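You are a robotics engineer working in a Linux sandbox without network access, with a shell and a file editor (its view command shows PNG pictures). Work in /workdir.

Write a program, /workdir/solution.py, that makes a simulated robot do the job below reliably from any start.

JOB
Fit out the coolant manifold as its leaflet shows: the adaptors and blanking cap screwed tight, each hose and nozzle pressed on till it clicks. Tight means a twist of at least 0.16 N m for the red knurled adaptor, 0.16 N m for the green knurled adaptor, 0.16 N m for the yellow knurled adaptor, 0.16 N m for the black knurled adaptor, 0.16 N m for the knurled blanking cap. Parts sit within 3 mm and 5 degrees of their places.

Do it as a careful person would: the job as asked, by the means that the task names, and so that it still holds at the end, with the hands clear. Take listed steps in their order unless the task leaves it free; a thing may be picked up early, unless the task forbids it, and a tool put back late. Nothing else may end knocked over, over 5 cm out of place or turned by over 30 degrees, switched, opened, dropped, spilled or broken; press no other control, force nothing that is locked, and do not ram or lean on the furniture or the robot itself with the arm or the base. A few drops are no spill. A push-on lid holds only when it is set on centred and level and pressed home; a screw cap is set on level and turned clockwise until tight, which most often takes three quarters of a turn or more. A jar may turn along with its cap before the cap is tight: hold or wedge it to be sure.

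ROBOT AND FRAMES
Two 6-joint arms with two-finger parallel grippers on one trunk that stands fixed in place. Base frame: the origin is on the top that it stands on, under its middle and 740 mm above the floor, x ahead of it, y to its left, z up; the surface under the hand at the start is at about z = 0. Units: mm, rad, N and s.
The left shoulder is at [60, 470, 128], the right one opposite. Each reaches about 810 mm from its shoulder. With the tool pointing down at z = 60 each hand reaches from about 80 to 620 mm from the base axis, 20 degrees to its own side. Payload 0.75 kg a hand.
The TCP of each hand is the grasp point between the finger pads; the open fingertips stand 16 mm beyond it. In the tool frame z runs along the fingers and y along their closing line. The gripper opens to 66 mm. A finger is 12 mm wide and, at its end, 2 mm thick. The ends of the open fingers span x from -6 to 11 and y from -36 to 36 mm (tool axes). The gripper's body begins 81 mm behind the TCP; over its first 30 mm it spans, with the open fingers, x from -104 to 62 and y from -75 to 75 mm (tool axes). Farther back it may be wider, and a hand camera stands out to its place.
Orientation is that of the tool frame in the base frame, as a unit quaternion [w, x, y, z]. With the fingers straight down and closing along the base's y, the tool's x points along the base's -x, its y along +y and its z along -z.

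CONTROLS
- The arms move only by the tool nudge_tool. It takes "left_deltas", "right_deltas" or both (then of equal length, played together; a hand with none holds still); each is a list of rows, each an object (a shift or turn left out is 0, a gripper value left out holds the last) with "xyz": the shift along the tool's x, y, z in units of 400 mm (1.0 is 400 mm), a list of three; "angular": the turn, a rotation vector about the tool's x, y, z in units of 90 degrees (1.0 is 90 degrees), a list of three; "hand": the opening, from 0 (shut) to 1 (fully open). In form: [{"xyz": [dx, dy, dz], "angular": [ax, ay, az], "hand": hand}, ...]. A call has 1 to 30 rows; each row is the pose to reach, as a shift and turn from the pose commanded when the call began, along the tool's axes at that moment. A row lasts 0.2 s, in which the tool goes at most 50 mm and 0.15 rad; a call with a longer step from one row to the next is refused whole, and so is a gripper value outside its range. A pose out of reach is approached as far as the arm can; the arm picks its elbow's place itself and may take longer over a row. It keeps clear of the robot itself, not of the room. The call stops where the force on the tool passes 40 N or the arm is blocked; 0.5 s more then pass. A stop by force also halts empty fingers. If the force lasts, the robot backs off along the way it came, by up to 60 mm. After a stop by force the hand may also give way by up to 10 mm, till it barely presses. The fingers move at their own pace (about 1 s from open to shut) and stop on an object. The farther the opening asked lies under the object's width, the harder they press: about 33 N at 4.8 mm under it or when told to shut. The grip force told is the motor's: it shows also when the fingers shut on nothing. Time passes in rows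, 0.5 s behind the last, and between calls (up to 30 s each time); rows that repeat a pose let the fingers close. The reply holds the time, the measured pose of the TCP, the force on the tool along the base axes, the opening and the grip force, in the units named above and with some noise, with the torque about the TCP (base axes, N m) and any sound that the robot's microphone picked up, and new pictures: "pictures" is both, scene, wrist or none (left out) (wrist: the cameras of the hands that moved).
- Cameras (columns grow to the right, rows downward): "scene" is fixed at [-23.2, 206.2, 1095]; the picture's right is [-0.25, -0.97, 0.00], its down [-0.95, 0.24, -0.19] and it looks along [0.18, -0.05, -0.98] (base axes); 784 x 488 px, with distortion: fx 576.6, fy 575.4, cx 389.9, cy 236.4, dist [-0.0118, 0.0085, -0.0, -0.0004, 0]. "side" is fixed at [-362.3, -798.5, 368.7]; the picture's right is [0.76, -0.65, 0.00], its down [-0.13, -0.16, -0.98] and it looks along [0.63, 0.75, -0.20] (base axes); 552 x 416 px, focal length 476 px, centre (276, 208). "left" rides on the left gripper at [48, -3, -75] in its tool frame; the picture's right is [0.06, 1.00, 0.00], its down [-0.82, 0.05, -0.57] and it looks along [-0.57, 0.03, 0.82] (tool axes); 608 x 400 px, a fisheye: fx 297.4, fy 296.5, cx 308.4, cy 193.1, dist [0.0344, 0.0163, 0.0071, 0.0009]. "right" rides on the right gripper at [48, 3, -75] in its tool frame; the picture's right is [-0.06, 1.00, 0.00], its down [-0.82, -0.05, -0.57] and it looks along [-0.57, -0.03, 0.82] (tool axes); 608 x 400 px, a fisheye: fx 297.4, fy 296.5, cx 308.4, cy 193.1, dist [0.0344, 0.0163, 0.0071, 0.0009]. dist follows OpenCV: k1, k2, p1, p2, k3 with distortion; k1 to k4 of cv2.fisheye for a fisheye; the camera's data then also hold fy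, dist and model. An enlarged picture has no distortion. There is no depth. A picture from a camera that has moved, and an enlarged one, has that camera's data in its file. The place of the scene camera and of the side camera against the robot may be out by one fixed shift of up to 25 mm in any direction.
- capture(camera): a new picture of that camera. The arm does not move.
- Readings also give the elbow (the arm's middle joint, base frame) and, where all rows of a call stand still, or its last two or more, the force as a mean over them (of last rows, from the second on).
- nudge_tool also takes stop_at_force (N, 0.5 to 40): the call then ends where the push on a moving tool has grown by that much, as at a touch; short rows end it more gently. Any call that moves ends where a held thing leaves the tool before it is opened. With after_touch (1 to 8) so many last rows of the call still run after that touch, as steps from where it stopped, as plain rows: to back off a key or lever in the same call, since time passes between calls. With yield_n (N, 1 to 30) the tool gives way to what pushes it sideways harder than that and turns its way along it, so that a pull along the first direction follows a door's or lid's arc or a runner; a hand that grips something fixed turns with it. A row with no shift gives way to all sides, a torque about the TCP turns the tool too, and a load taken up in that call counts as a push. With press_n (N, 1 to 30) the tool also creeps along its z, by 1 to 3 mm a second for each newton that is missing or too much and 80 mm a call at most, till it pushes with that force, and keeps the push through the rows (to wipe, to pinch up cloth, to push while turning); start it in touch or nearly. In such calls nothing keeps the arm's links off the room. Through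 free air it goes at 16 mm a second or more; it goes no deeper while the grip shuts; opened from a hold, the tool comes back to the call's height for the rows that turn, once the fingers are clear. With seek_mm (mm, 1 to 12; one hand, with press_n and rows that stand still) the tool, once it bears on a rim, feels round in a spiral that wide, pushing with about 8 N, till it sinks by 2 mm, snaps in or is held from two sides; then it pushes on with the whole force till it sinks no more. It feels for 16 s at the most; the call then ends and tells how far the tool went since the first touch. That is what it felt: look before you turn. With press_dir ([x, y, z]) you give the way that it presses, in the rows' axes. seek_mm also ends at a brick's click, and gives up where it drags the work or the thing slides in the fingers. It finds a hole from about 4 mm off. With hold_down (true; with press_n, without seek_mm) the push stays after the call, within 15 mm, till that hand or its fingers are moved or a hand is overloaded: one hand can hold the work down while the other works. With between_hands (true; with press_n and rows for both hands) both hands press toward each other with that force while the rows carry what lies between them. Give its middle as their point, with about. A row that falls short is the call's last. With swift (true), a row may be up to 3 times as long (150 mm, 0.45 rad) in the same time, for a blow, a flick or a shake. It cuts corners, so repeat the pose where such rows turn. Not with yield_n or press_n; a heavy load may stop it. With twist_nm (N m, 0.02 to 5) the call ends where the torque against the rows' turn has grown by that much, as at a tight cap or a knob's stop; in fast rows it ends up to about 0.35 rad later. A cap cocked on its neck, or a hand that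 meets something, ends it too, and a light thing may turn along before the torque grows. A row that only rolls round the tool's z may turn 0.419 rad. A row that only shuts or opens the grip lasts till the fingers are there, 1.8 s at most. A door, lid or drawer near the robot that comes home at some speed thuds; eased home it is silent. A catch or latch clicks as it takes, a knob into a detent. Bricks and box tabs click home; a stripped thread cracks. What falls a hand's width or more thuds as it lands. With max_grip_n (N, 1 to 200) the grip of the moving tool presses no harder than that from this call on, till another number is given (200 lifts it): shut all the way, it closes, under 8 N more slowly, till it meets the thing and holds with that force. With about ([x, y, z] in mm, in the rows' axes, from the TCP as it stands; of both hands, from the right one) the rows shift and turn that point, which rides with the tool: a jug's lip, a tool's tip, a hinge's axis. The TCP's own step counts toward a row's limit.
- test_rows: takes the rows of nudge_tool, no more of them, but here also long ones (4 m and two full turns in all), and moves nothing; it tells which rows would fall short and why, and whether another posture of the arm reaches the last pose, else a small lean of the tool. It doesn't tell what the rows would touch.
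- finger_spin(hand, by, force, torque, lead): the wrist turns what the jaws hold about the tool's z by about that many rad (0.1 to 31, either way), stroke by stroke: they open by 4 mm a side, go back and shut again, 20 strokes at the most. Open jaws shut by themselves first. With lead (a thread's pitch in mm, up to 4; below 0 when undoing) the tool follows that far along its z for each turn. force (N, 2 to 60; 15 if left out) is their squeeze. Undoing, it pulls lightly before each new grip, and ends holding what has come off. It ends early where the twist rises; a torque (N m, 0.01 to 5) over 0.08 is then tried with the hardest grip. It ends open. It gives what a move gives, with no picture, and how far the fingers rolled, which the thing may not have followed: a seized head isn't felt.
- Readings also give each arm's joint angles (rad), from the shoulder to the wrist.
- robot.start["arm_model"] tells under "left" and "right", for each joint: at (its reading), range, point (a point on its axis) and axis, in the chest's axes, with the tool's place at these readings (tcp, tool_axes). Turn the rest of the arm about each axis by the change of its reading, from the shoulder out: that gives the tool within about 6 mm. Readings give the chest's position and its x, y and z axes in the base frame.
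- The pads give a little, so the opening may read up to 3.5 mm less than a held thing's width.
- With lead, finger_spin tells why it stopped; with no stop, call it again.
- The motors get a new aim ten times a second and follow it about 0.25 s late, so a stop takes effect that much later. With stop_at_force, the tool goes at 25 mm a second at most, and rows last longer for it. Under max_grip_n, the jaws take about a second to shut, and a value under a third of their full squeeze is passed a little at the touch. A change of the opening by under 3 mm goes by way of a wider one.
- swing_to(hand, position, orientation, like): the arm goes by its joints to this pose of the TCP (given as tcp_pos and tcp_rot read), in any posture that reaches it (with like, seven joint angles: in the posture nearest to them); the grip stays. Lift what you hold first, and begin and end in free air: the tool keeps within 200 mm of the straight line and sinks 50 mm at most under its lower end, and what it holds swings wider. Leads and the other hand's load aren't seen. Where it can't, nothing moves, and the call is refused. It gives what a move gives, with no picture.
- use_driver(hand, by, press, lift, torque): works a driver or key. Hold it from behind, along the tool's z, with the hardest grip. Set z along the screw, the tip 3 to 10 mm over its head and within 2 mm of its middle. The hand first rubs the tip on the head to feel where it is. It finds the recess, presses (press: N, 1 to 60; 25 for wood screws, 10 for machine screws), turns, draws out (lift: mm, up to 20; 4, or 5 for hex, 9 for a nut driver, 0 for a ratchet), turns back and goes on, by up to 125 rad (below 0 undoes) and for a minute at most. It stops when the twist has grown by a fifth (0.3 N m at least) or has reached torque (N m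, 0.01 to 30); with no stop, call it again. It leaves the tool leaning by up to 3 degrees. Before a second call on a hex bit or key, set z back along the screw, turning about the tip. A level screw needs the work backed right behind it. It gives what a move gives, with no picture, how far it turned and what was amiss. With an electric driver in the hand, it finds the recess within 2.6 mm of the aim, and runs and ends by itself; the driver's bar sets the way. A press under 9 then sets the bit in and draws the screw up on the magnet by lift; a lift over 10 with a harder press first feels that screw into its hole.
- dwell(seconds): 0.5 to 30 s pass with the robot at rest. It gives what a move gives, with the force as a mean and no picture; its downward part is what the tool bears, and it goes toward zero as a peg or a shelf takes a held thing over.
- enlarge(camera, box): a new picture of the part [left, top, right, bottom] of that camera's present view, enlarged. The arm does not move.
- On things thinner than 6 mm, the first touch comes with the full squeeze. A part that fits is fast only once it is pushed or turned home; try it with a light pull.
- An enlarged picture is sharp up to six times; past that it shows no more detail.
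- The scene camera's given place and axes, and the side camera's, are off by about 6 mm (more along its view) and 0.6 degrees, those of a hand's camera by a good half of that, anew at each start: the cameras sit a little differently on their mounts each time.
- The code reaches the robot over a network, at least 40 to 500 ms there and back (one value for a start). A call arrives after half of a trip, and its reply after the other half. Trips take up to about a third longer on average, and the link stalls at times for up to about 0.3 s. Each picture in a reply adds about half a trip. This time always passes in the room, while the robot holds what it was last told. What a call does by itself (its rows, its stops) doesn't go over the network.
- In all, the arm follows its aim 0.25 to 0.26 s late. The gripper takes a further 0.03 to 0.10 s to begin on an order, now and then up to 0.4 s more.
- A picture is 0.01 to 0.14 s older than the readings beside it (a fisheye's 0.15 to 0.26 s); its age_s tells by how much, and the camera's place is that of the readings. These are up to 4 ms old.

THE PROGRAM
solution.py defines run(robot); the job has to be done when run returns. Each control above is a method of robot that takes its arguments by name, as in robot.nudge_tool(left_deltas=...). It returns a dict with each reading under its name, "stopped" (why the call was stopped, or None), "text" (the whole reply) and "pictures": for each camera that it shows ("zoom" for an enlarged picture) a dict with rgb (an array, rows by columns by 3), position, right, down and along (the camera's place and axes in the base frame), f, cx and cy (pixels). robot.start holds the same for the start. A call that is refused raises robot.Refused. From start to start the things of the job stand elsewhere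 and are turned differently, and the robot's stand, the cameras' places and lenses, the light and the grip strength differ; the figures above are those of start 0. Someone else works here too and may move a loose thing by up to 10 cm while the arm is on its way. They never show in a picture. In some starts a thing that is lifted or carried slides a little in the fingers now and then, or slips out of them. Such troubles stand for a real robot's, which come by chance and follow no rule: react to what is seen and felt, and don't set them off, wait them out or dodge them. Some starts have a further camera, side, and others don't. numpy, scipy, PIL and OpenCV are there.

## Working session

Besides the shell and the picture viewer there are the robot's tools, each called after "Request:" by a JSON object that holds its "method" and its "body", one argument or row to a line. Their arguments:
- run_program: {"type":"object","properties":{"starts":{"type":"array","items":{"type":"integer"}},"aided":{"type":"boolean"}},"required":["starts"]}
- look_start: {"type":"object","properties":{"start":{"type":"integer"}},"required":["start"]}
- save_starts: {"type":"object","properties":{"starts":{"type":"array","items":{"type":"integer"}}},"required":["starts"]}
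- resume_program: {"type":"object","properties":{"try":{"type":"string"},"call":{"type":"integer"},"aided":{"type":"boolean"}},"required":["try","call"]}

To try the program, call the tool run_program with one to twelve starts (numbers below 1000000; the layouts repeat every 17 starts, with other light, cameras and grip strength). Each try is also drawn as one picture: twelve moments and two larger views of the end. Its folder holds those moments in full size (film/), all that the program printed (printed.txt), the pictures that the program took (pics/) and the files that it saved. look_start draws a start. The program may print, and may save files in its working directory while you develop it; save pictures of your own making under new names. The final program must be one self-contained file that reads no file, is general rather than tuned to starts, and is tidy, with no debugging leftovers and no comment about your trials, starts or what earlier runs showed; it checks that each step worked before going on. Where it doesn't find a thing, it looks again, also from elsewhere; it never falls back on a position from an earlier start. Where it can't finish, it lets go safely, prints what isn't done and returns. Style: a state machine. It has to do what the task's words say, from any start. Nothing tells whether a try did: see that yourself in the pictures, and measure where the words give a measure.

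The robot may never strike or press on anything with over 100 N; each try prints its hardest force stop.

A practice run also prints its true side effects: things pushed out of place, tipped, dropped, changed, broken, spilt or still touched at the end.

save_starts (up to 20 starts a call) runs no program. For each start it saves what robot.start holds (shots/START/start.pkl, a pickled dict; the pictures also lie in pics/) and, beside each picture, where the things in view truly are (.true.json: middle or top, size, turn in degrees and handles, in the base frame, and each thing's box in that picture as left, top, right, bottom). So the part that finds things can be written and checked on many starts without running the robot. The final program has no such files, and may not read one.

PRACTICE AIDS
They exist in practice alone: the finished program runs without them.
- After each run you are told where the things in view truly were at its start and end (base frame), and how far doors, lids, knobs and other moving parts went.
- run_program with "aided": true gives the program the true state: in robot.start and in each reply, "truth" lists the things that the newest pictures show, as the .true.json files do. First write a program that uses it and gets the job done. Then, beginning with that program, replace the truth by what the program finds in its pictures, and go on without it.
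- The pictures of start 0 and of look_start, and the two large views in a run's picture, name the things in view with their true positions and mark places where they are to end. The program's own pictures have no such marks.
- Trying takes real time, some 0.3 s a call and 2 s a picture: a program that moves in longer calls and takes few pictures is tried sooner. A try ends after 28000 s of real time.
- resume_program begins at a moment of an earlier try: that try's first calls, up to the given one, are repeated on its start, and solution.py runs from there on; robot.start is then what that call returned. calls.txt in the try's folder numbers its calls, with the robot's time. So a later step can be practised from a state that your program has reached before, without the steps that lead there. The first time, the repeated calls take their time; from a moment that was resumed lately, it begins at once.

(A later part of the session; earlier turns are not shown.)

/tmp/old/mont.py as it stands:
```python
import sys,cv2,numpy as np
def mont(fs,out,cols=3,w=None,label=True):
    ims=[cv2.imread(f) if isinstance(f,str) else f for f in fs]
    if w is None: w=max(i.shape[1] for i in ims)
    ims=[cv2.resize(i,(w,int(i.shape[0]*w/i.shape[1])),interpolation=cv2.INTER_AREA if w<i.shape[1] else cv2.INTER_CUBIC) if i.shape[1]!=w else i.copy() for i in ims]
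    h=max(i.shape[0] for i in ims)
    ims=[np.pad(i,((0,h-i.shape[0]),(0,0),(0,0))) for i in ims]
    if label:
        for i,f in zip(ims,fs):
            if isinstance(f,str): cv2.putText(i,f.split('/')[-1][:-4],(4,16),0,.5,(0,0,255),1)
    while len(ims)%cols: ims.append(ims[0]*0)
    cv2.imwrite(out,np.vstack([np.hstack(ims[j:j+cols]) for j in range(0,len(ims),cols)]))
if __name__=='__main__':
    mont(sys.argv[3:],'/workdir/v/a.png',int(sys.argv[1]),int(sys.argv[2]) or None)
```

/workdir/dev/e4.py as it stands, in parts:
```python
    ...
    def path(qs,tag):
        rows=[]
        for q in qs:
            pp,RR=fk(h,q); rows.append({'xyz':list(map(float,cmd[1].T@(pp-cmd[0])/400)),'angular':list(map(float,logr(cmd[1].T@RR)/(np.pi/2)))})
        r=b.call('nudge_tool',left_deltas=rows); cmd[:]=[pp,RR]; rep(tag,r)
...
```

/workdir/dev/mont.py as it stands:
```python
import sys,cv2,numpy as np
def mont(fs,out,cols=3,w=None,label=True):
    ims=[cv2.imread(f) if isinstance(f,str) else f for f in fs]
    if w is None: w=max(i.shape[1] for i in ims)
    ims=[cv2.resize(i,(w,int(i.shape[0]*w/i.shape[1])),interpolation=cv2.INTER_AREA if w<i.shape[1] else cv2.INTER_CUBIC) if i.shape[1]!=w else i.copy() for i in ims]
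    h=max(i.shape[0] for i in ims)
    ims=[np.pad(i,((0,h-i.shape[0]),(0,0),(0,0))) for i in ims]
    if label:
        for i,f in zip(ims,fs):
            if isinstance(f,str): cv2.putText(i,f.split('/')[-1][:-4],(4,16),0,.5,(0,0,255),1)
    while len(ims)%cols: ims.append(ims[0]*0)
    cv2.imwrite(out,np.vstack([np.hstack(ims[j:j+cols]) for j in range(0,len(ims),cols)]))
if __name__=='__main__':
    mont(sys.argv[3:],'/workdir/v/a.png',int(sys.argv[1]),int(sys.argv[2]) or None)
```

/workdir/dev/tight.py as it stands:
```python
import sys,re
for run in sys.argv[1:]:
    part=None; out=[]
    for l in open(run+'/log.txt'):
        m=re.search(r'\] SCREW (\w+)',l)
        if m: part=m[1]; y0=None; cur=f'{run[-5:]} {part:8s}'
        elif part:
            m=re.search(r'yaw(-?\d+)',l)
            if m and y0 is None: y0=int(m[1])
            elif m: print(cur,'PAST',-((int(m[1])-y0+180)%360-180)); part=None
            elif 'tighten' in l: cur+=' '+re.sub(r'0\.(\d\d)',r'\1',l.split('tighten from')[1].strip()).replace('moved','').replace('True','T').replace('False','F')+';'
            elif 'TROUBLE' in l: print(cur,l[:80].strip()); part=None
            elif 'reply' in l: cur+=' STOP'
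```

View /workdir/v/end047.png

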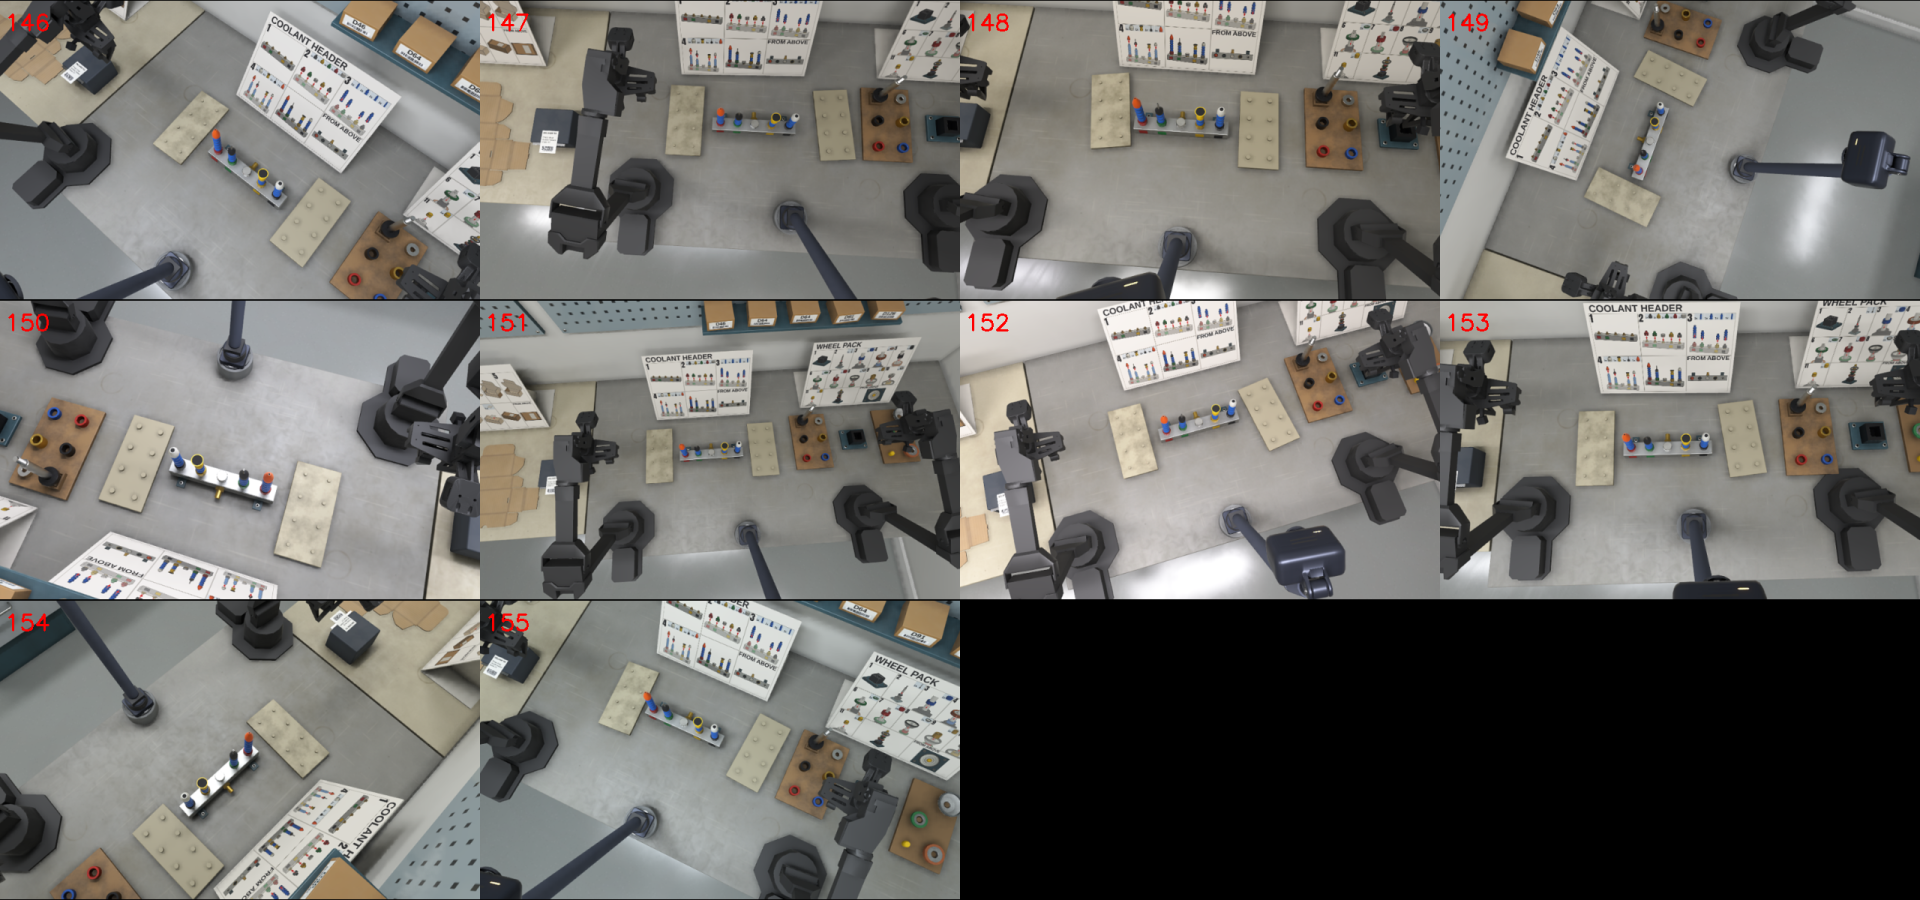

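View /workdir/runs/047_start153/film.png

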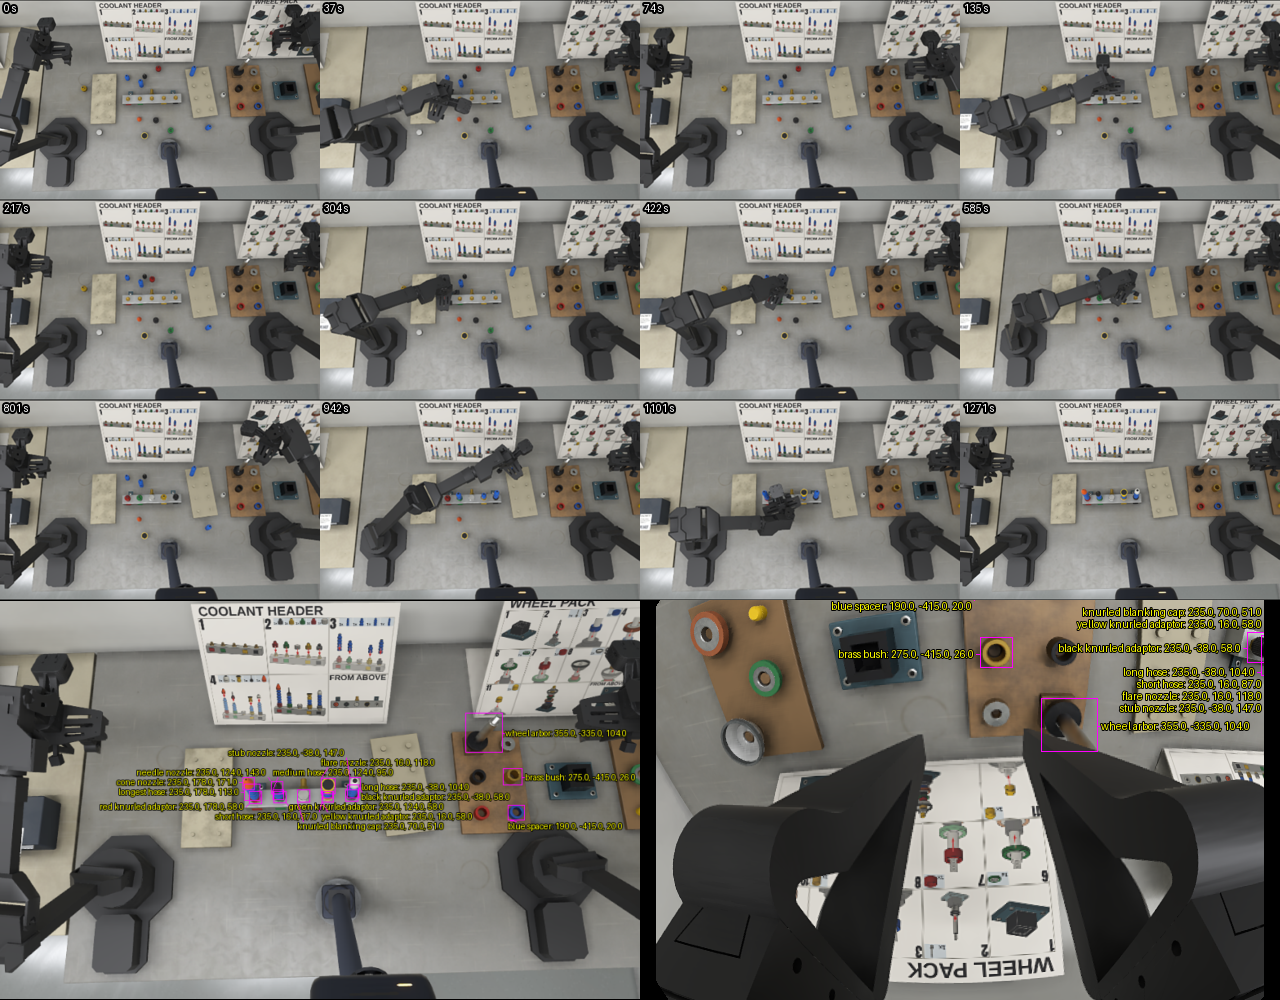

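```bash
cd /workdir && python3 - <<'P'
import sys,glob,cv2
sys.path.insert(0,'dev')
from mont import mont
fs=sorted(glob.glob('runs/047_start153/film/*.png'))
ims=[]
for f in (fs[0],fs[2],fs[4]):
    i=cv2.imread(f)[110:310,160:480]; i=cv2.resize(i,None,fx=2,fy=2,interpolation=cv2.INTER_CUBIC); cv2.putText(i,f.split('/')[-1],(6,20),0,.7,(0,0,255),2); ims.append(i)
mont(ims,'v/m153.png',cols=3,label=False)
P
sed -n 1735,2174p solution.py
```

```text
                print(f"{state.name.lower()}, {self.part.name if self.part else 'no part'}: {trouble}")
                self.troubles += 1
                state = (State.DONE if state is State.FINISH else
                         State.RECOVER if self.troubles < MOST_TROUBLES else State.FINISH)
        for part in self.bench.parts.values():
            if part.status != "fitted":
                print(f"Not done: the {part.name} is {part.status}, not fitted.")
        if self.unclicked + max(self.open_joints, 0):
            print("Not done: a hose or a nozzle is in its place, but wasn't heard to click on for good.")

    # ---- what the states share

    @property
    def load(self):
        return self.part if self.part and self.part.status == "held" else None

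    @property
    def clicked_on(self):
        return [part for part in self.bench.parts_that_are("fitted") if part.level]

    @property
    def open_joints(self):
        """How many of the hoses and nozzles in place have popped off their carriers again."""
        return len(self.clicked_on) - self.link.clicks + self.link.pops

    def shoot(self, camera):
        return self.link.call("capture", camera=camera)["pictures"][camera]

    def route(self, arm, goal):
        load = self.load.local.apply(self.load.shape.skin) if self.load and arm is self.arm else NO_LOAD
        return Planner(self.bench).route(arm, arm.joints.reading, goal, arm.opening, load)

    def park(self, arm):
        if arm in self.parked:
            return
        rest, start = arm.reach(tool_down(vec(270, 450 * arm.side, 300), 0)), arm.joints.reading
        blind = [arm.raised(start, max(300 - arm.tool.pose.p[2], 0)), rest]
        arm.travel(self.bench.manifold and self.route(arm, rest) or blind)
        self.parked.add(arm)

    def go(self, arm, tool):
        """Bring one hand to a pose through free air, with the other one parked."""
        for other in self.bench.arms:
            if other is not arm:
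                self.park(other)
        self.arm, goal = arm, arm.reach(tool)
        route = self.route(arm, goal)
        if route is None:
            self.park(arm)
            route = self.route(arm, goal)
        if route is None:
            raise Trouble("there is no clear way")
        self.parked.discard(arm)
        arm.travel(route)

    def look(self):
        picture = self.arm.picture(self.shoot(self.arm.name))
        self.bench.absorb(picture)
        return picture

    def look_at_load(self):
        """Find the part in the fingers, where it may have slid or swung."""
        arm, part = self.arm, self.part
        if arm.opening < 6:
            raise Trouble("it has left the fingers")
        slide = np.r_[arm.tool.pose.R[2] * (X + Z), 0, 0, 0]
        swing = 1.5 * DEG * np.r_[np.cross(Y, part.local.p - CONTACT), Y]
        for doubt in (1, 5):
            before = part.local
            self.bench.estimate.loosen(part.block, doubt * np.array([slide, swing]))
            self.bench.estimate.loosen(part.block, doubt * spread(0.1, (0.3, 0.3, 0)))
            picture = self.look()
            if support(picture, part)[1] > 0.45:
                return
            part.place(slipped(part, before, picture), IN_FINGERS, arm.tool)
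        raise Trouble("it can't be made out in the fingers")

    def check_hold(self):
        self.look_at_load()
        if angle(self.part.local.axis, self.put.local.axis) > 15 * DEG:
            raise Trouble("it has swung in the fingers")

    def scene_shots(self):
        """The scene camera's picture, and enlargements that cover the work area."""
        shot = self.shoot("scene")
        corners = Lens(shot).project(camera_pose(shot).local(grid((30, 600), (-480, 450), [0])))
        size = np.array(shot["rgb"].shape[1::-1])
        tile = size * 3 // 8
        low = np.clip(corners.min(0), 0, size - tile)
        high = np.clip(corners.max(0) - tile, low, size - tile)
        counts = np.ceil((high - low) / (tile - 6)).astype(int) + 1
        origins = grid(*map(np.linspace, low, high, counts)).astype(int)
        boxes = np.hstack([origins, origins + tile]).tolist()
        return [shot] + [self.link.call("enlarge", camera="scene", box=box)["pictures"]["zoom"] for box in boxes]

    def tour(self, arm, views, extra_yaw=0.0):
        """Pictures by one hand's camera; a view that is in the way is taken from higher up."""
        pictures = []
        self.arm = arm
        arm.grip(FULL_OPENING)
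        for *place, yaw, pitch in views:
            planner = Planner(self.bench)
            for rise in (0, 50, 100):
                tool = tool_down(vec(*place) + Z * rise, yaw * DEG + extra_yaw, pitch * DEG)
                reading = arm.solve(tool, 0.05)
                if reading is not None and planner.clearance(arm, reading, FULL_OPENING)[0] > 22:
                    self.go(arm, tool)
                    pictures.append(self.look())
                    break
        return pictures

    def close_ups(self, point):
        """Pictures of a place from three sides."""
        arm = self.bench.nearest_arm(point)
        outward = point - arm.joints.shoulder
        yaws = np.arctan2(outward[1], outward[0]) + vec(-100, 0, 100) * DEG
        return self.tour(arm, [(*(point - 45 * heading(yaw) + Z * 85), yaw / DEG, 0) for yaw in yaws])

    def release(self, rise):
        """Let go of the part and draw the hand up off it."""
        self.arm.grip(loose_opening(self.part))
        self.arm.lift(max(rise, self.bench.top(self.part) + 34 - self.arm.tool.pose.p[2]))

    # ---- the states

    def survey(self):
        """Look over the whole bench, calibrate on what is seen, and find every part that isn't fitted."""
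        bench = self.bench
        for arm in bench.arms:
            self.park(arm)
        top = bench.scene_picture(self.scene_shots())
        if not bench.manifold:
            bench.find_fixtures([top])
            bench.absorb(top)
            bench.find_parts([top], (RED, GREEN, ORANGE))
        bench.absorb(top)
        extra_yaw = 0.6 * max((part.searches % 3 for part in bench.parts_that_are("lost")), default=0)
        pictures = [top]
        for arm in bench.arms:
            pictures += self.tour(arm, TOURS[arm.name], extra_yaw * arm.side)
        bench.refit(pictures)
        bench.find_fixtures(pictures)
        for part in bench.parts_that_are("loose", "lost"):
            part.status, part.doubted = "lost", False
        for part in self.clicked_on:
            views, share = backing(sightings(part, part.pose, pictures))
            if views > 0.6 and share < 0.3 or not bench.is_due(part):
                part.status = "lost"
        doubtful = [match.part for match in bench.find_parts(pictures) if match.doubtful]
        bench.refit(pictures)
        if doubtful:
            pictures += [picture for part in doubtful for picture in self.close_ups(part.middle)]
            for part in doubtful:
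                part.status, part.doubted = "lost", True
            bench.find_parts(pictures)
            bench.refit(pictures)
        bench.reverse_cap(pictures)
        for part in bench.parts_that_are("lost"):
            part.searches += 1
        return State.CHOOSE

    def choose(self):
        """Take the leaflet's steps in order, the lowest part first, and clear away what is in the way."""
        bench, planner = self.bench, Planner(self.bench)
        self.part, self.troubles_in_hand = None, 0
        if any(part.searches < MOST_SEARCHES for part in bench.parts_that_are("lost")):
            return State.SURVEY
        if self.open_joints > 0 and self.suspects != []:
            return State.REPRESS
        self.unclicked += max(self.open_joints, 0)
        self.link.pops -= self.open_joints
        self.suspects = None
        movable = [part for part in bench.parts_that_are("loose", "seated") if part.tries < MOST_TRIES]
        due = [part for part in movable if bench.is_due(part)]
        if not due:
            return State.FINISH
        part = min(due, key=lambda part: (part.level, part.tries // 4, bench.seat_pose(part).p[2] // 8,
                                          part.shape.height * (part.level == 1), planner.fitter(part).name))
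        if part.status == "seated":
            part.tries += 1
            self.part, self.pick = part, planner.regrip(part) if part.level else None
            self.put = self.pick
            return State.APPROACH if self.pick else State.CHOOSE if part.level else State.SCREW
        others = sorted((other for other in movable if other is not part and other.status == "loose"),
                        key=lambda other: np.linalg.norm(other.middle - part.middle))
        early = [other for other in others if other.tries < 2 and planner.gets_hemmed_in(other)]
        in_the_way = planner.in_the_way(part) if part.level == 0 else []
        neighbours = [other for other in others if other.tries < 2 and np.linalg.norm(other.middle - part.middle) < 90]
        for candidate in early + ([other for other in others if other in in_the_way] if in_the_way
                                  else [part] + neighbours):
            self.pick, self.put = planner.plan(candidate, aside=candidate is not part)
            if self.pick:
                self.part = candidate
                candidate.tries += 1
                return State.APPROACH
        part.tries += 1
        self.pick, self.put = (None, None) if in_the_way else planner.pinch(part)
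        if not self.pick:
            return State.CHOOSE
        self.part = part
        return State.APPROACH

    def repress(self):
        """Something has popped off: press the parts of the stack last worked on, and then those next to it."""
        if self.suspects is None:
            near = sorted((part for part in self.clicked_on if abs(part.column - self.last_column) <= 1),
                          key=lambda part: (part.column != self.last_column, -part.level))
            own_hose = [part for part in near if part.column == self.last_column and part.level == 1]
            self.suspects = own_hose * 2 * (self.open_joints == 1) + near + own_hose * 3
        part = self.suspects.pop(0)
        self.pick = self.put = Planner(self.bench).regrip(part) if part.status == "fitted" else None
        if not self.pick:
            return State.CHOOSE
        self.part = part
        return State.APPROACH

    def approach(self):
        """Come down over the part, looking on the way whether everything is still where it was."""
        arm, part, pick = self.pick.arm, self.part, self.pick
        self.go(arm, pick.start)
        arm.grip(pick.opening)
        for near in (False, True):
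            tool = tool_for(pick.tool, pick.local, part.pose)
            arm.settle(arm.above(tool, 18) if near else tool.shifted(Z * pick.rise), 1.5)
            self.bench.estimate.loosen(part.block, spread((1, 1, 0), 0))
            picture = self.look()
            for other in [part] + [other for other in self.bench.parts_that_are("loose") if other.alarms < 2]:
                visible, share = support(picture, other)
                if visible > 0.2 and share < 0.3 if other is part else visible > 0.7 and share < 0.25:
                    other.alarms += 1
                    raise Trouble(f"the {other.name} isn't where it was")
            if part.shape.foot_rings and self.bench.reverse_cap([picture]):
                return State.CHOOSE
        return State.GRASP if pick.hold else State.PINCH

    def pinch(self):
        """Take a hemmed-in part any way round to an open place, to be let go there and looked for anew."""
        arm, part, pick = self.arm, self.part, self.pick
        arm.lower(tool_for(pick.tool, pick.local, part.pose))
        arm.grip(0)
        part.place(arm.tool.pose.inverse() @ part.pose, IN_FINGERS, arm.tool)
        part.status = "held"
        arm.lift(pick.rise)
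        if arm.opening < 6:
            raise Trouble("the fingers slid off it")
        self.go(arm, self.put.start)
        return State.RECOVER

    def grasp(self):
        arm, part, pick = self.arm, self.part, self.pick
        tool = tool_for(pick.tool, pick.local, part.pose)
        part.misses.append(pick)  # until the fingers have closed on it
        if all(arm.lower(tool) > 3 for _ in range(2)):
            raise Trouble("the fingers met something")
        arm.settle(tool, 0.7)
        arm.grip(0)
        if not pick.hold.width - 6 < arm.opening < 2 * part.shape.radius + 3:
            raise Trouble("the fingers didn't close on it")
        part.misses.pop()
        self.clicks_before = self.link.clicks
        if part.status != "loose":
            return State.SNAP
        local = arm.tool.pose.inverse() @ part.pose
        lean = np.arctan2(local.axis[0], local.axis[2])
        part.place(Pose(local.p * (X + Z), turn(Y * lean)), IN_FINGERS, arm.tool)
        part.status, part.turned, part.searches = "held", 0.0, 0
        arm.lift(pick.rise)
        self.look_at_load()
        return State.CARRY

    def carry(self):
        """Take the part to its carrier if this grip allows that, else to an open place or back where it was."""
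        arm, part, planner = self.arm, self.part, Planner(self.bench)
        self.put = (self.troubles_in_hand == 0 and self.put.onto_carrier and planner.fit(arm, part, part.local)
                    or planner.set_down(arm, part, part.local) or (self.pick if self.put.onto_carrier else self.put))
        self.go(arm, self.put.start)
        self.check_hold()
        return State.SEAT if self.put.onto_carrier else State.SET_DOWN

    def set_down(self):
        arm, part, put = self.arm, self.part, self.put
        tool = tool_for(put.tool, part.local, put.target)
        arm.settle(arm.above(tool, 14), 4)
        arm.lower(tool.shifted(-Z * 6), unsteered=np.inf)
        foot = part.pose.p * (X + Y)
        upright = Pose(foot + Z * self.bench.floor(foot))
        self.bench.set_down(part, upright if angle(part.pose.axis, Z) < 45 * DEG else part.pose, 4)
        self.release(put.rise)
        if support(self.look(), part)[1] < 0.4:
            raise Trouble("it didn't stay where it was set down")
        return State.CHOOSE

    def seat(self):
        """Lower the part over its carrier; if it stays up on the rim, lift it, look again and aim beside."""
        arm, part, put = self.arm, self.part, self.put

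        def tool(height, shift=(0, 0)):
            seat = Pose(self.bench.seat_pose(part).p)
            sideways = np.cross(Z, put.tool.R[:, 1]) * shift[0] + put.tool.R[:, 1] * shift[1]
            return tool_for(put.tool, part.local, seat).shifted(Z * height + sideways)

        def lower(shift):
            return arm.lower(tool(-4, shift), part.local.p, unsteered=part.overlap + 4) - 4

        self.last_column = part.column
        arm.settle(tool(put.rise), 3)
        for shift in MISS_SHIFTS:
            arm.settle(arm.above(tool(0), part.overlap + 14), 2)
            self.check_hold()
            arm.settle(arm.above(tool(0, shift), part.overlap + 12), 0.6, part.local.p)
            if lower(shift) < 0.6 * part.overlap or self.link.clicks > self.clicks_before:
                break
            low = arm.tool.pose.p[2]
            arm.lift(27)
            if part.level == 0 and arm.tool.pose.p[2] < low + 13:  # the thread holds it already
                lower(shift)
                break
        else:
            raise Trouble("it won't go over its carrier")
        if part.level:
            return State.SNAP
        self.bench.set_on(part)
        self.release(put.rise)
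        return State.VERIFY

    def snap(self):
        """Press the part down till it clicks."""
        arm, part = self.arm, self.part
        for force in (8, 12, 17):
            if self.link.clicks == self.clicks_before:
                arm.nudge([{}] * 10, press_n=force, press_dir=(arm.tool.pose.R.T @ -Z).tolist())
        if self.load and self.link.clicks == self.clicks_before:
            arm.lift(45)
            raise Trouble("it didn't click on")
        arm.relax()
        self.bench.fit_on(part)
        self.release(self.put.rise)
        return State.VERIFY

    def screw(self):
        """Run the part down its thread in quick strokes, and tighten it in slow ones."""
        part, arm = self.part, Planner(self.bench).fitter(self.part)
        port = self.bench.carrier(part)

        def tool(height):
            pose = tool_down(port.pose.apply(Z * (PORT.height - part.overlap + height)), 0)
            roll = arm.joints.inverse(pose)[5] - arm.joints.offsets[5]
            return pose @ Pose(np.zeros(3), turn(Z * (-STROKE / 2 - roll)))

        self.go(arm, tool(68))
        arm.grip(loose_opening(part) + 4)
        arm.settle(tool(68), 1.5)
        self.look()
        snug, twists = False, []
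        for _ in range(MOST_STROKES):
            arm.settle(tool(18 - THREAD_LENGTH * min(part.turned / THREAD_TURN, 1)), 0.9)
            arm.grip(0)
            if not 20 < arm.opening < 29:
                raise Trouble("the fingers didn't close on it")
            before, free_turn = arm.joints.reading[5], THREAD_TURN - 0.6 - part.turned
            try:
                if snug or free_turn < 0.5:
                    twists.append(self.tighten())
                    snug = twists[-1] > SNUG_TWIST
                else:
                    snug = self.run_down(min(free_turn, STROKE))
            finally:
                part.turned += arm.joints.reading[5] - before
            if twists and max(twists) > TIGHT_TWIST + 0.1 / len(twists) and part.turned > 0.85 * THREAD_TURN:
                self.bench.fit_on(part)
                self.release(48)
                return State.VERIFY
            arm.grip(loose_opening(part))
            arm.roll(before - arm.joints.reading[5])
        raise Trouble("it doesn't get tight")

    def run_down(self, by):
        """One quick stroke, the first with a light push; True if the twist stopped it."""
        push = {"press_n": 3} if self.part.turned < 1 else {}
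        stopped = self.arm.roll(by, twist_nm=SNUG_TWIST, **push)["stopped"]
        if stopped and "torque" not in stopped:
            raise Trouble(stopped)
        if stopped or push:
            self.arm.relax()
        return bool(stopped)

    def tighten(self):
        """One stroke in small steps, as a stop on torque would spring back; returns the twist that it reached."""
        arm, twists, held = self.arm, np.zeros(1), 0.0
        start = arm.tool.pose.p
        while (held < FULL_TWIST and (twists > SNUG_TWIST).sum() < 7 and arm.joints.reading[5] < STROKE / 2
               and np.linalg.norm(arm.tool.pose.p - start) < 5):
            twists = np.append(twists, arm.twist(0.1 if twists.max() > SNUG_TWIST else 0.2))
            held = np.sort(twists)[-2]
        return held

    def verify(self):
        """See the part stand on its carrier, with the hand off it."""
        part = self.part
        visible, share = support(self.look(), part)
        if visible > 0.2 and share < 0.35:
            part.status = "lost"
            raise Trouble("it isn't on its carrier")
        return State.SCREW if part.status == "seated" else State.CHOOSE

    def recover(self):
        """Set a held part down; otherwise free the hand and look over the bench again."""
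        arm, part = self.arm, self.part
        if arm and arm not in self.parked:
            if self.load and arm.opening > 6 and self.pick.hold and self.troubles_in_hand < 3:
                self.troubles_in_hand += 1
                arm.lift(20)
                return State.CARRY
            self.let_go()
            arm.lift(70)
        if part and part.status != "fitted":
            part.place(part.pose, spread(3, 2))
            part.status = "lost"
        self.part = None
        return State.SURVEY

    def let_go(self):
        """Open the fingers, after lowering what they hold onto whatever is beneath it."""
        arm = self.arm
        if self.load and arm.opening > 6:
            arm.lower(arm.tool.pose.shifted(-Z * (self.load.pose.apply(self.load.shape.skin)[:, 2].min() + 3)))
        if self.load or arm.opening < 34:
            arm.grip(np.clip(arm.opening + 12, 40, FULL_OPENING))

    def finish(self):
        if self.arm and self.arm not in self.parked:
            self.let_go()
            self.arm.lift(40)
        for arm in self.bench.arms:
            self.park(arm)
        return State.DONE


def run(robot):
    Job(robot).run()
```

View /workdir/v/m153.png

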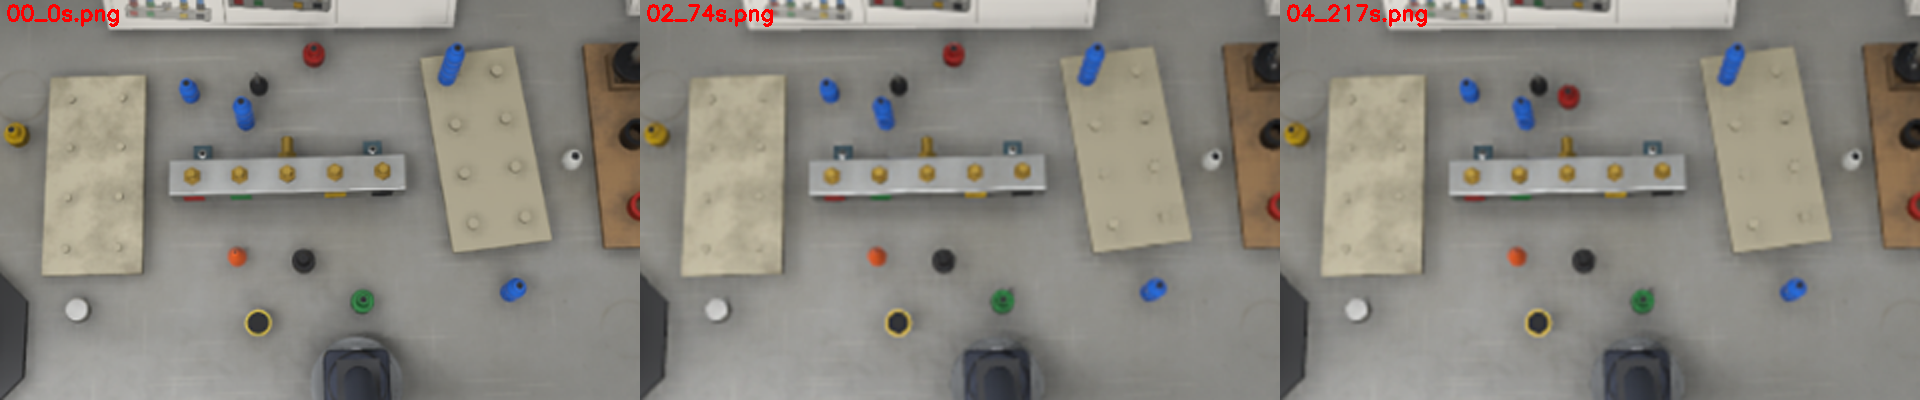

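```bash
cd /workdir && sed -n 1,30p solution.py; grep -nE "#" solution.py | cut -c1-170 | head -120; grep -niE "\b(trial|trials|start [0-9]|run [0-9]|earlier|practice|seed|layout)\b" solution.py; python3 -m pyflakes solution.py 2>&1 | head
```

```text
"""Fit out the coolant manifold as its leaflet shows.

The program keeps a model of the bench that it fits to every picture it takes.
The same fit calibrates the cameras and the arms' joint readings.  A state machine
then takes the parts in the leaflet's order: it finds each one, stands it up or
hands it over by way of the bench where that is needed, fits it and checks it.

Units are mm, rad and N, in the base frame unless a name says otherwise.
"""
import enum
import functools
import heapq
import itertools

import cv2
import numpy as np
from scipy.spatial.transform import Rotation

X, Y, Z = np.eye(3)
DEG = np.pi / 180


# ---------------------------------------------------------------- geometry

def vec(*values):
    return np.array(values, float)


def unit(v):
    return v / np.maximum(np.linalg.norm(v, axis=-1, keepdims=True), 1e-12)
23:# ---------------------------------------------------------------- geometry
125:# ---------------------------------------------------------------- shapes
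352:# The leaflet: for each port, from the manifold's +y end, its label and its parts from the bottom up.
367:# Things that are only kept clear of, each with its place on what carries it.
373:SHEET = Block(40, 215, 300)  # a leaflet on its stand, placed from the middle of its front edge
378:# ---------------------------------------------------------------- the model of the bench
484:        self.overlap = 9.0 if level else 5.8  # how far it sinks over its carrier's top when it is just set on
487:# ---------------------------------------------------------------- pictures
614:        if len(edges):  # colours are fainter in the shade
726:# ---------------------------------------------------------------- the arms
731:SAG = vec(0, -20, -6, 0, 0, 0) / 1000  # a joint's aim less its reading, were there no friction
732:PLAY = vec(2, 12, 4, 2, 2, 2) / 1000  # how far friction lets a joint trail its aim
733:STALL = 0.014  # the shoulder trails by this much more only if the hand is held up
736:CONTACT = vec(1.5, 0, 10)  # where the pads bear on a part, in the tool frame
738:# A finger's cross-sections along the tool's z: its extent in x, and in y beyond half the opening.
1047:# ---------------------------------------------------------------- finding things
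1352:                if colour is BLACK:  # shadows are as dark, but have no part's outline
1412:# ---------------------------------------------------------------- planning
1682:# ---------------------------------------------------------------- the job
1684:# Views of the bench for each hand's camera: x, y, z, yaw and pitch in degrees.
1693:SNUG_TWIST, TIGHT_TWIST, FULL_TWIST = 0.15, 0.19, 0.32  # as read, in N m: the wrist's friction is in them
1745:    # ---- what the states share
1858:    # ---- the states
1986:        part.misses.append(pick)  # until the fingers have closed on it
2049:            if part.level == 0 and arm.tool.pose.p[2] < low + 13:  # the thread holds it already
python3.13: No module named pyflakes
```

```bash
cd /workdir && cmp solution.py runs/047_start146/solution.py && cmp solution.py dev/sol.py && echo same; ls -d runs/*_start14[6-9] runs/*_start15[0-5] | cut -c6-8 | sort | uniq -c; python3 dev/tight.py runs/046_start* | cut -c1-190; grep -n "def twist" -A14 solution.py
```

```text
same
     10 047
rt129 red      18.2 04 15 26 33 26 50 =33  [-0.1 -0.5 -0.3]; PAST 0
rt129 green    18.2 09 20 28 33 31 37 =33  [-1.1 -0.3 -0.5]; PAST 0
rt129 blanking 18.2 04 10 24 33 34 =33  [-0.  -0.1 -0.1]; PAST -3
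rt129 yellow   18.2 06 17 27 16 12 21 28 36 35 =35  [ 0.6 -0.2 -0.1]; PAST 0
rt129 black    18.2 11 22 33 35 =33  [ 0.  -0.2 -0.1]; PAST 0
rt132 red      18.2 04 15 21 17 19 07 12 01 =19  [-5.  -2.9 -0.1]; 19.3 26 17 23 27 20 08 =26  [-3.7 -4.3  0.1]; PAST -6
rt132 green    18.2 05 03 04 18 18 26 27 34 23 21 =27  [2.1 0.8 0. ]; 19.6 26 29 16 28 12 18 20 =28  [-3.4 -3.7  0.3]; PAST 16
rt132 blanking 18.2 06 17 27 25 13 09 17 09 =25  [-6.  -2.8 -0.2]; 19.2 18 14 03 20 26 23 15 10 20 34 =26  [4.5 2.6 0.3]; PAST -6
rt132 yellow   18.2 02 14 23 18 21 23 17 04 =23  [ 3.9 -4.8  0.1]; 19.3 28 27 24 11 25 11 01 =27  [ 4.8 -2.8  0.1]; PAST -3
rt132 black    18.2 13 19 09 17 25 27 30 26 22 =27  [-2.9  1.5  0. ]; 19.3 13 23 24 19 13 20 09 =23  [ 4.5 -3.9  0.5]; PAST 0
rt143 red      18.2 11 27 32 32 32 =32  [ 1.   0.1 -0.3]; PAST 0
rt143 green    18.2 04 20 25 22 34 32 26 14 27 =32  [-3.7 -2.  -0.1]; PAST 0
rt143 blanking 18.2 02 14 13 29 25 29 =29  [ 5.3  1.5 -0. ]; 19.2 21 33 30 27 20 17 21 =30  [ 1.1  0.8 -0.2]; PAST 0
rt143 yellow   18.2 16 21 22 30 31 33 30 =31  [2.8 0.1 0.2]; PAST 0
rt143 black    18.2 01 14 13 27 33 34 =33  [0.3 0.1 0.3]; PAST -1
art48 red      18.2 07 22 15 21 25 24 09 =24  [-4.4 -4.1 -0.1]; 19.1 23 23 23 12 12 38 20 =23  [-3.7 -4.3  0.1]; 19.9 16 23 30 07 15 =23  [-2.1 -4.7  0.4]; PAST 0
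art48 green    18.2 -01 16 21 23 25 25 23 12 21 =25  [-5.  -2.7 -0.2]; 19.3 28 27 31 31 22 28 20 =31  [-3.6 -3.3  0.1]; PAST -1
art48 blanking 18.2 06 19 32 32 20 18 27 32 =32  [-1.4 -0.8 -0.1]; PAST -3
art48 yellow   18.2 04 06 16 27 27 09 16 27 33 33 =33  [-0.8  1.1 -0.6]; PAST 16
art48 black    18.2 07 23 24 16 15 27 32 35 =32  [-0.5 -0.5 -0. ]; PAST 0
art53 red      18.2 11 18 27 28 37 27 17 10 18 =28  [ 2.1  1.1 -0.2]; 19.3 32 33 27 10 16 25 31 21 =32  [-3.7 -2.3  0.2]; PAST -1
art53 green    18.2 02 12 26 29 25 07 16 26 =26  [-5.1 -2.7 -0. ]; 19.3 31 37 21 16 31 20 =31  [-4.1 -4.5 -0.2]; PAST 1
art53 blanking 18.2 06 21 09 12 20 28 27 21 12 18 =27  [-5.6 -1.6  0.2]; 19.4 08 29 36 23 04 15 =29  [-3.9 -3.2  0.2]; PAST 0
art53 yellow   18.2 09 18 18 10 16 22 21 26 10 20 =22  [ 2.7 -2.4 -0. ]; 19.4 11 26 27 07 13 20 04 =26  [ 4.8 -2.8  0.5]; PAST -5
art53 black    18.2 18 26 22 15 09 23 28 33 =28  [ 0.6  0.  -0.1]; 19.1 02 28 30 24 15 17 11 =28  [ 5.6 -2.5 -0. ]; PAST -2
art74 red      18.2 14 23 24 16 19 20 30 28 =28  [ 0.4  0.2 -0.1]; 19.2 20 15 18 27 33 15 20 =27  [-2.5 -2.8  0.2]; PAST 0
art74 green    18.2 05 07 16 26 24 32 26 15 15 =26  [4.2 0.7 0.7]; 19.4 08 32 30 19 11 05 17 35 =32  [4.  2.6 0. ]; PAST 0
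art74 blanking 18.2 07 07 18 19 27 28 20 11 14 30 36 =30  [3.7 0.7 0.5]; PAST -3
art74 yellow   18.2 10 17 09 18 21 25 18 15 =21  [ 3.9 -3.9  0. ]; 19.2 12 30 28 11 17 18 =28  [ 5.2 -2.8  0.1]; PAST -3
art74 black    18.2 06 24 24 27 27 16 20 05 =27  [ 4.3 -4.1  0.1]; 19.2 31 27 17 20 13 =27  [ 5.6 -1.6  0.4]; PAST 0
art79 red      18.2 00 16 10 23 18 32 38 =32  [-0.9 -0.9 -0.1]; PAST -3
art79 green    18.2 08 18 15 25 35 37 =35  [-1.2 -0.6 -0.2]; PAST 0
art79 blanking 18.2 09 21 28 28 29 26 16 25 =28  [4.4 1.7 0.1]; 19.2 33 22 14 29 31 29 23 19 =31  [1.5 1.3 0.2]; PAST -1
art79 yellow   18.2 08 24 25 34 24 21 16 30 =30  [ 0.8  1.  -0.1]; PAST -3
art79 black    18.2 06 15 28 32 31 29 26 17 27 =31  [3.1 1.3 0.4]; PAST 0
art91 red      18.2 16 24 31 32 31 31 15 23 =31  [-3.6 -2.4 -0.2]; PAST 0
art91 green    18.2 01 15 21 22 30 42 37 =37  [-1.5 -1.  -0.2]; PAST 1
art91 blanking 18.2 07 19 22 29 35 38 =35  [-1.   0.  -0.4]; PAST 1
art91 yellow   18.2 01 18 17 22 24 28 50 40 =40  [ 1.4 -1.1 -0.6]; PAST 0
art91 black    18.2 01 16 15 17 24 28 26 36 =28  [0.2 0.1 0. ]; 19.2 25 09 27 36 36 =36  [ 1.2 -0.4  0.1]; PAST 0
417:def twist_map(point):
418-    """Takes a twist about the base origin to the motion of a point and its rotation."""
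419-    return np.block([[np.eye(3), -skew(point)], [np.zeros((3, 3)), np.eye(3)]])
420-
421-
422-class Frame:
423-    """A pose on top of a parent frame, corrected by six unknowns in the parent's axes."""
424-
425-    def __init__(self, estimate, base, sigma, parent=None):
426-        self.estimate, self.base, self.parent = estimate, base, parent
427-        self.block = estimate.reserve(sigma)
428-
429-    def place(self, base, sigma, parent=None):
430-        self.base, self.parent = base, parent
431-        self.estimate.fade(self.block, 0, sigma)
--
1040:    def twist(self, by):
1041-        """Turn the hand on by a little and hold it there; returns the torque against it."""
1042-        self.aim = self.aim + vec(0, 0, 0, 0, 0, by)
1043-        reply = self.nudge([{"angular": [0, 0, by / (np.pi / 2)]}] * 4)
1044-        return -self.joints.forward(self.joints.reading).axis @ reply[self.name + "_ft_torque"]
1045-
1046-
1047-# ---------------------------------------------------------------- finding things
1048-
1049-WORK_AREA = vec(30, -400), vec(600, 440)
1050-ON_BENCH = spread((200, 200, 0), (0, 0, 10))
1051-
1052-
1053-def template_peaks(pictures, colour, height, template, count=1, near_y=None):
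1054-    """Where a template, turned a little either way, best fits this colour in the plan view of any picture."""
```

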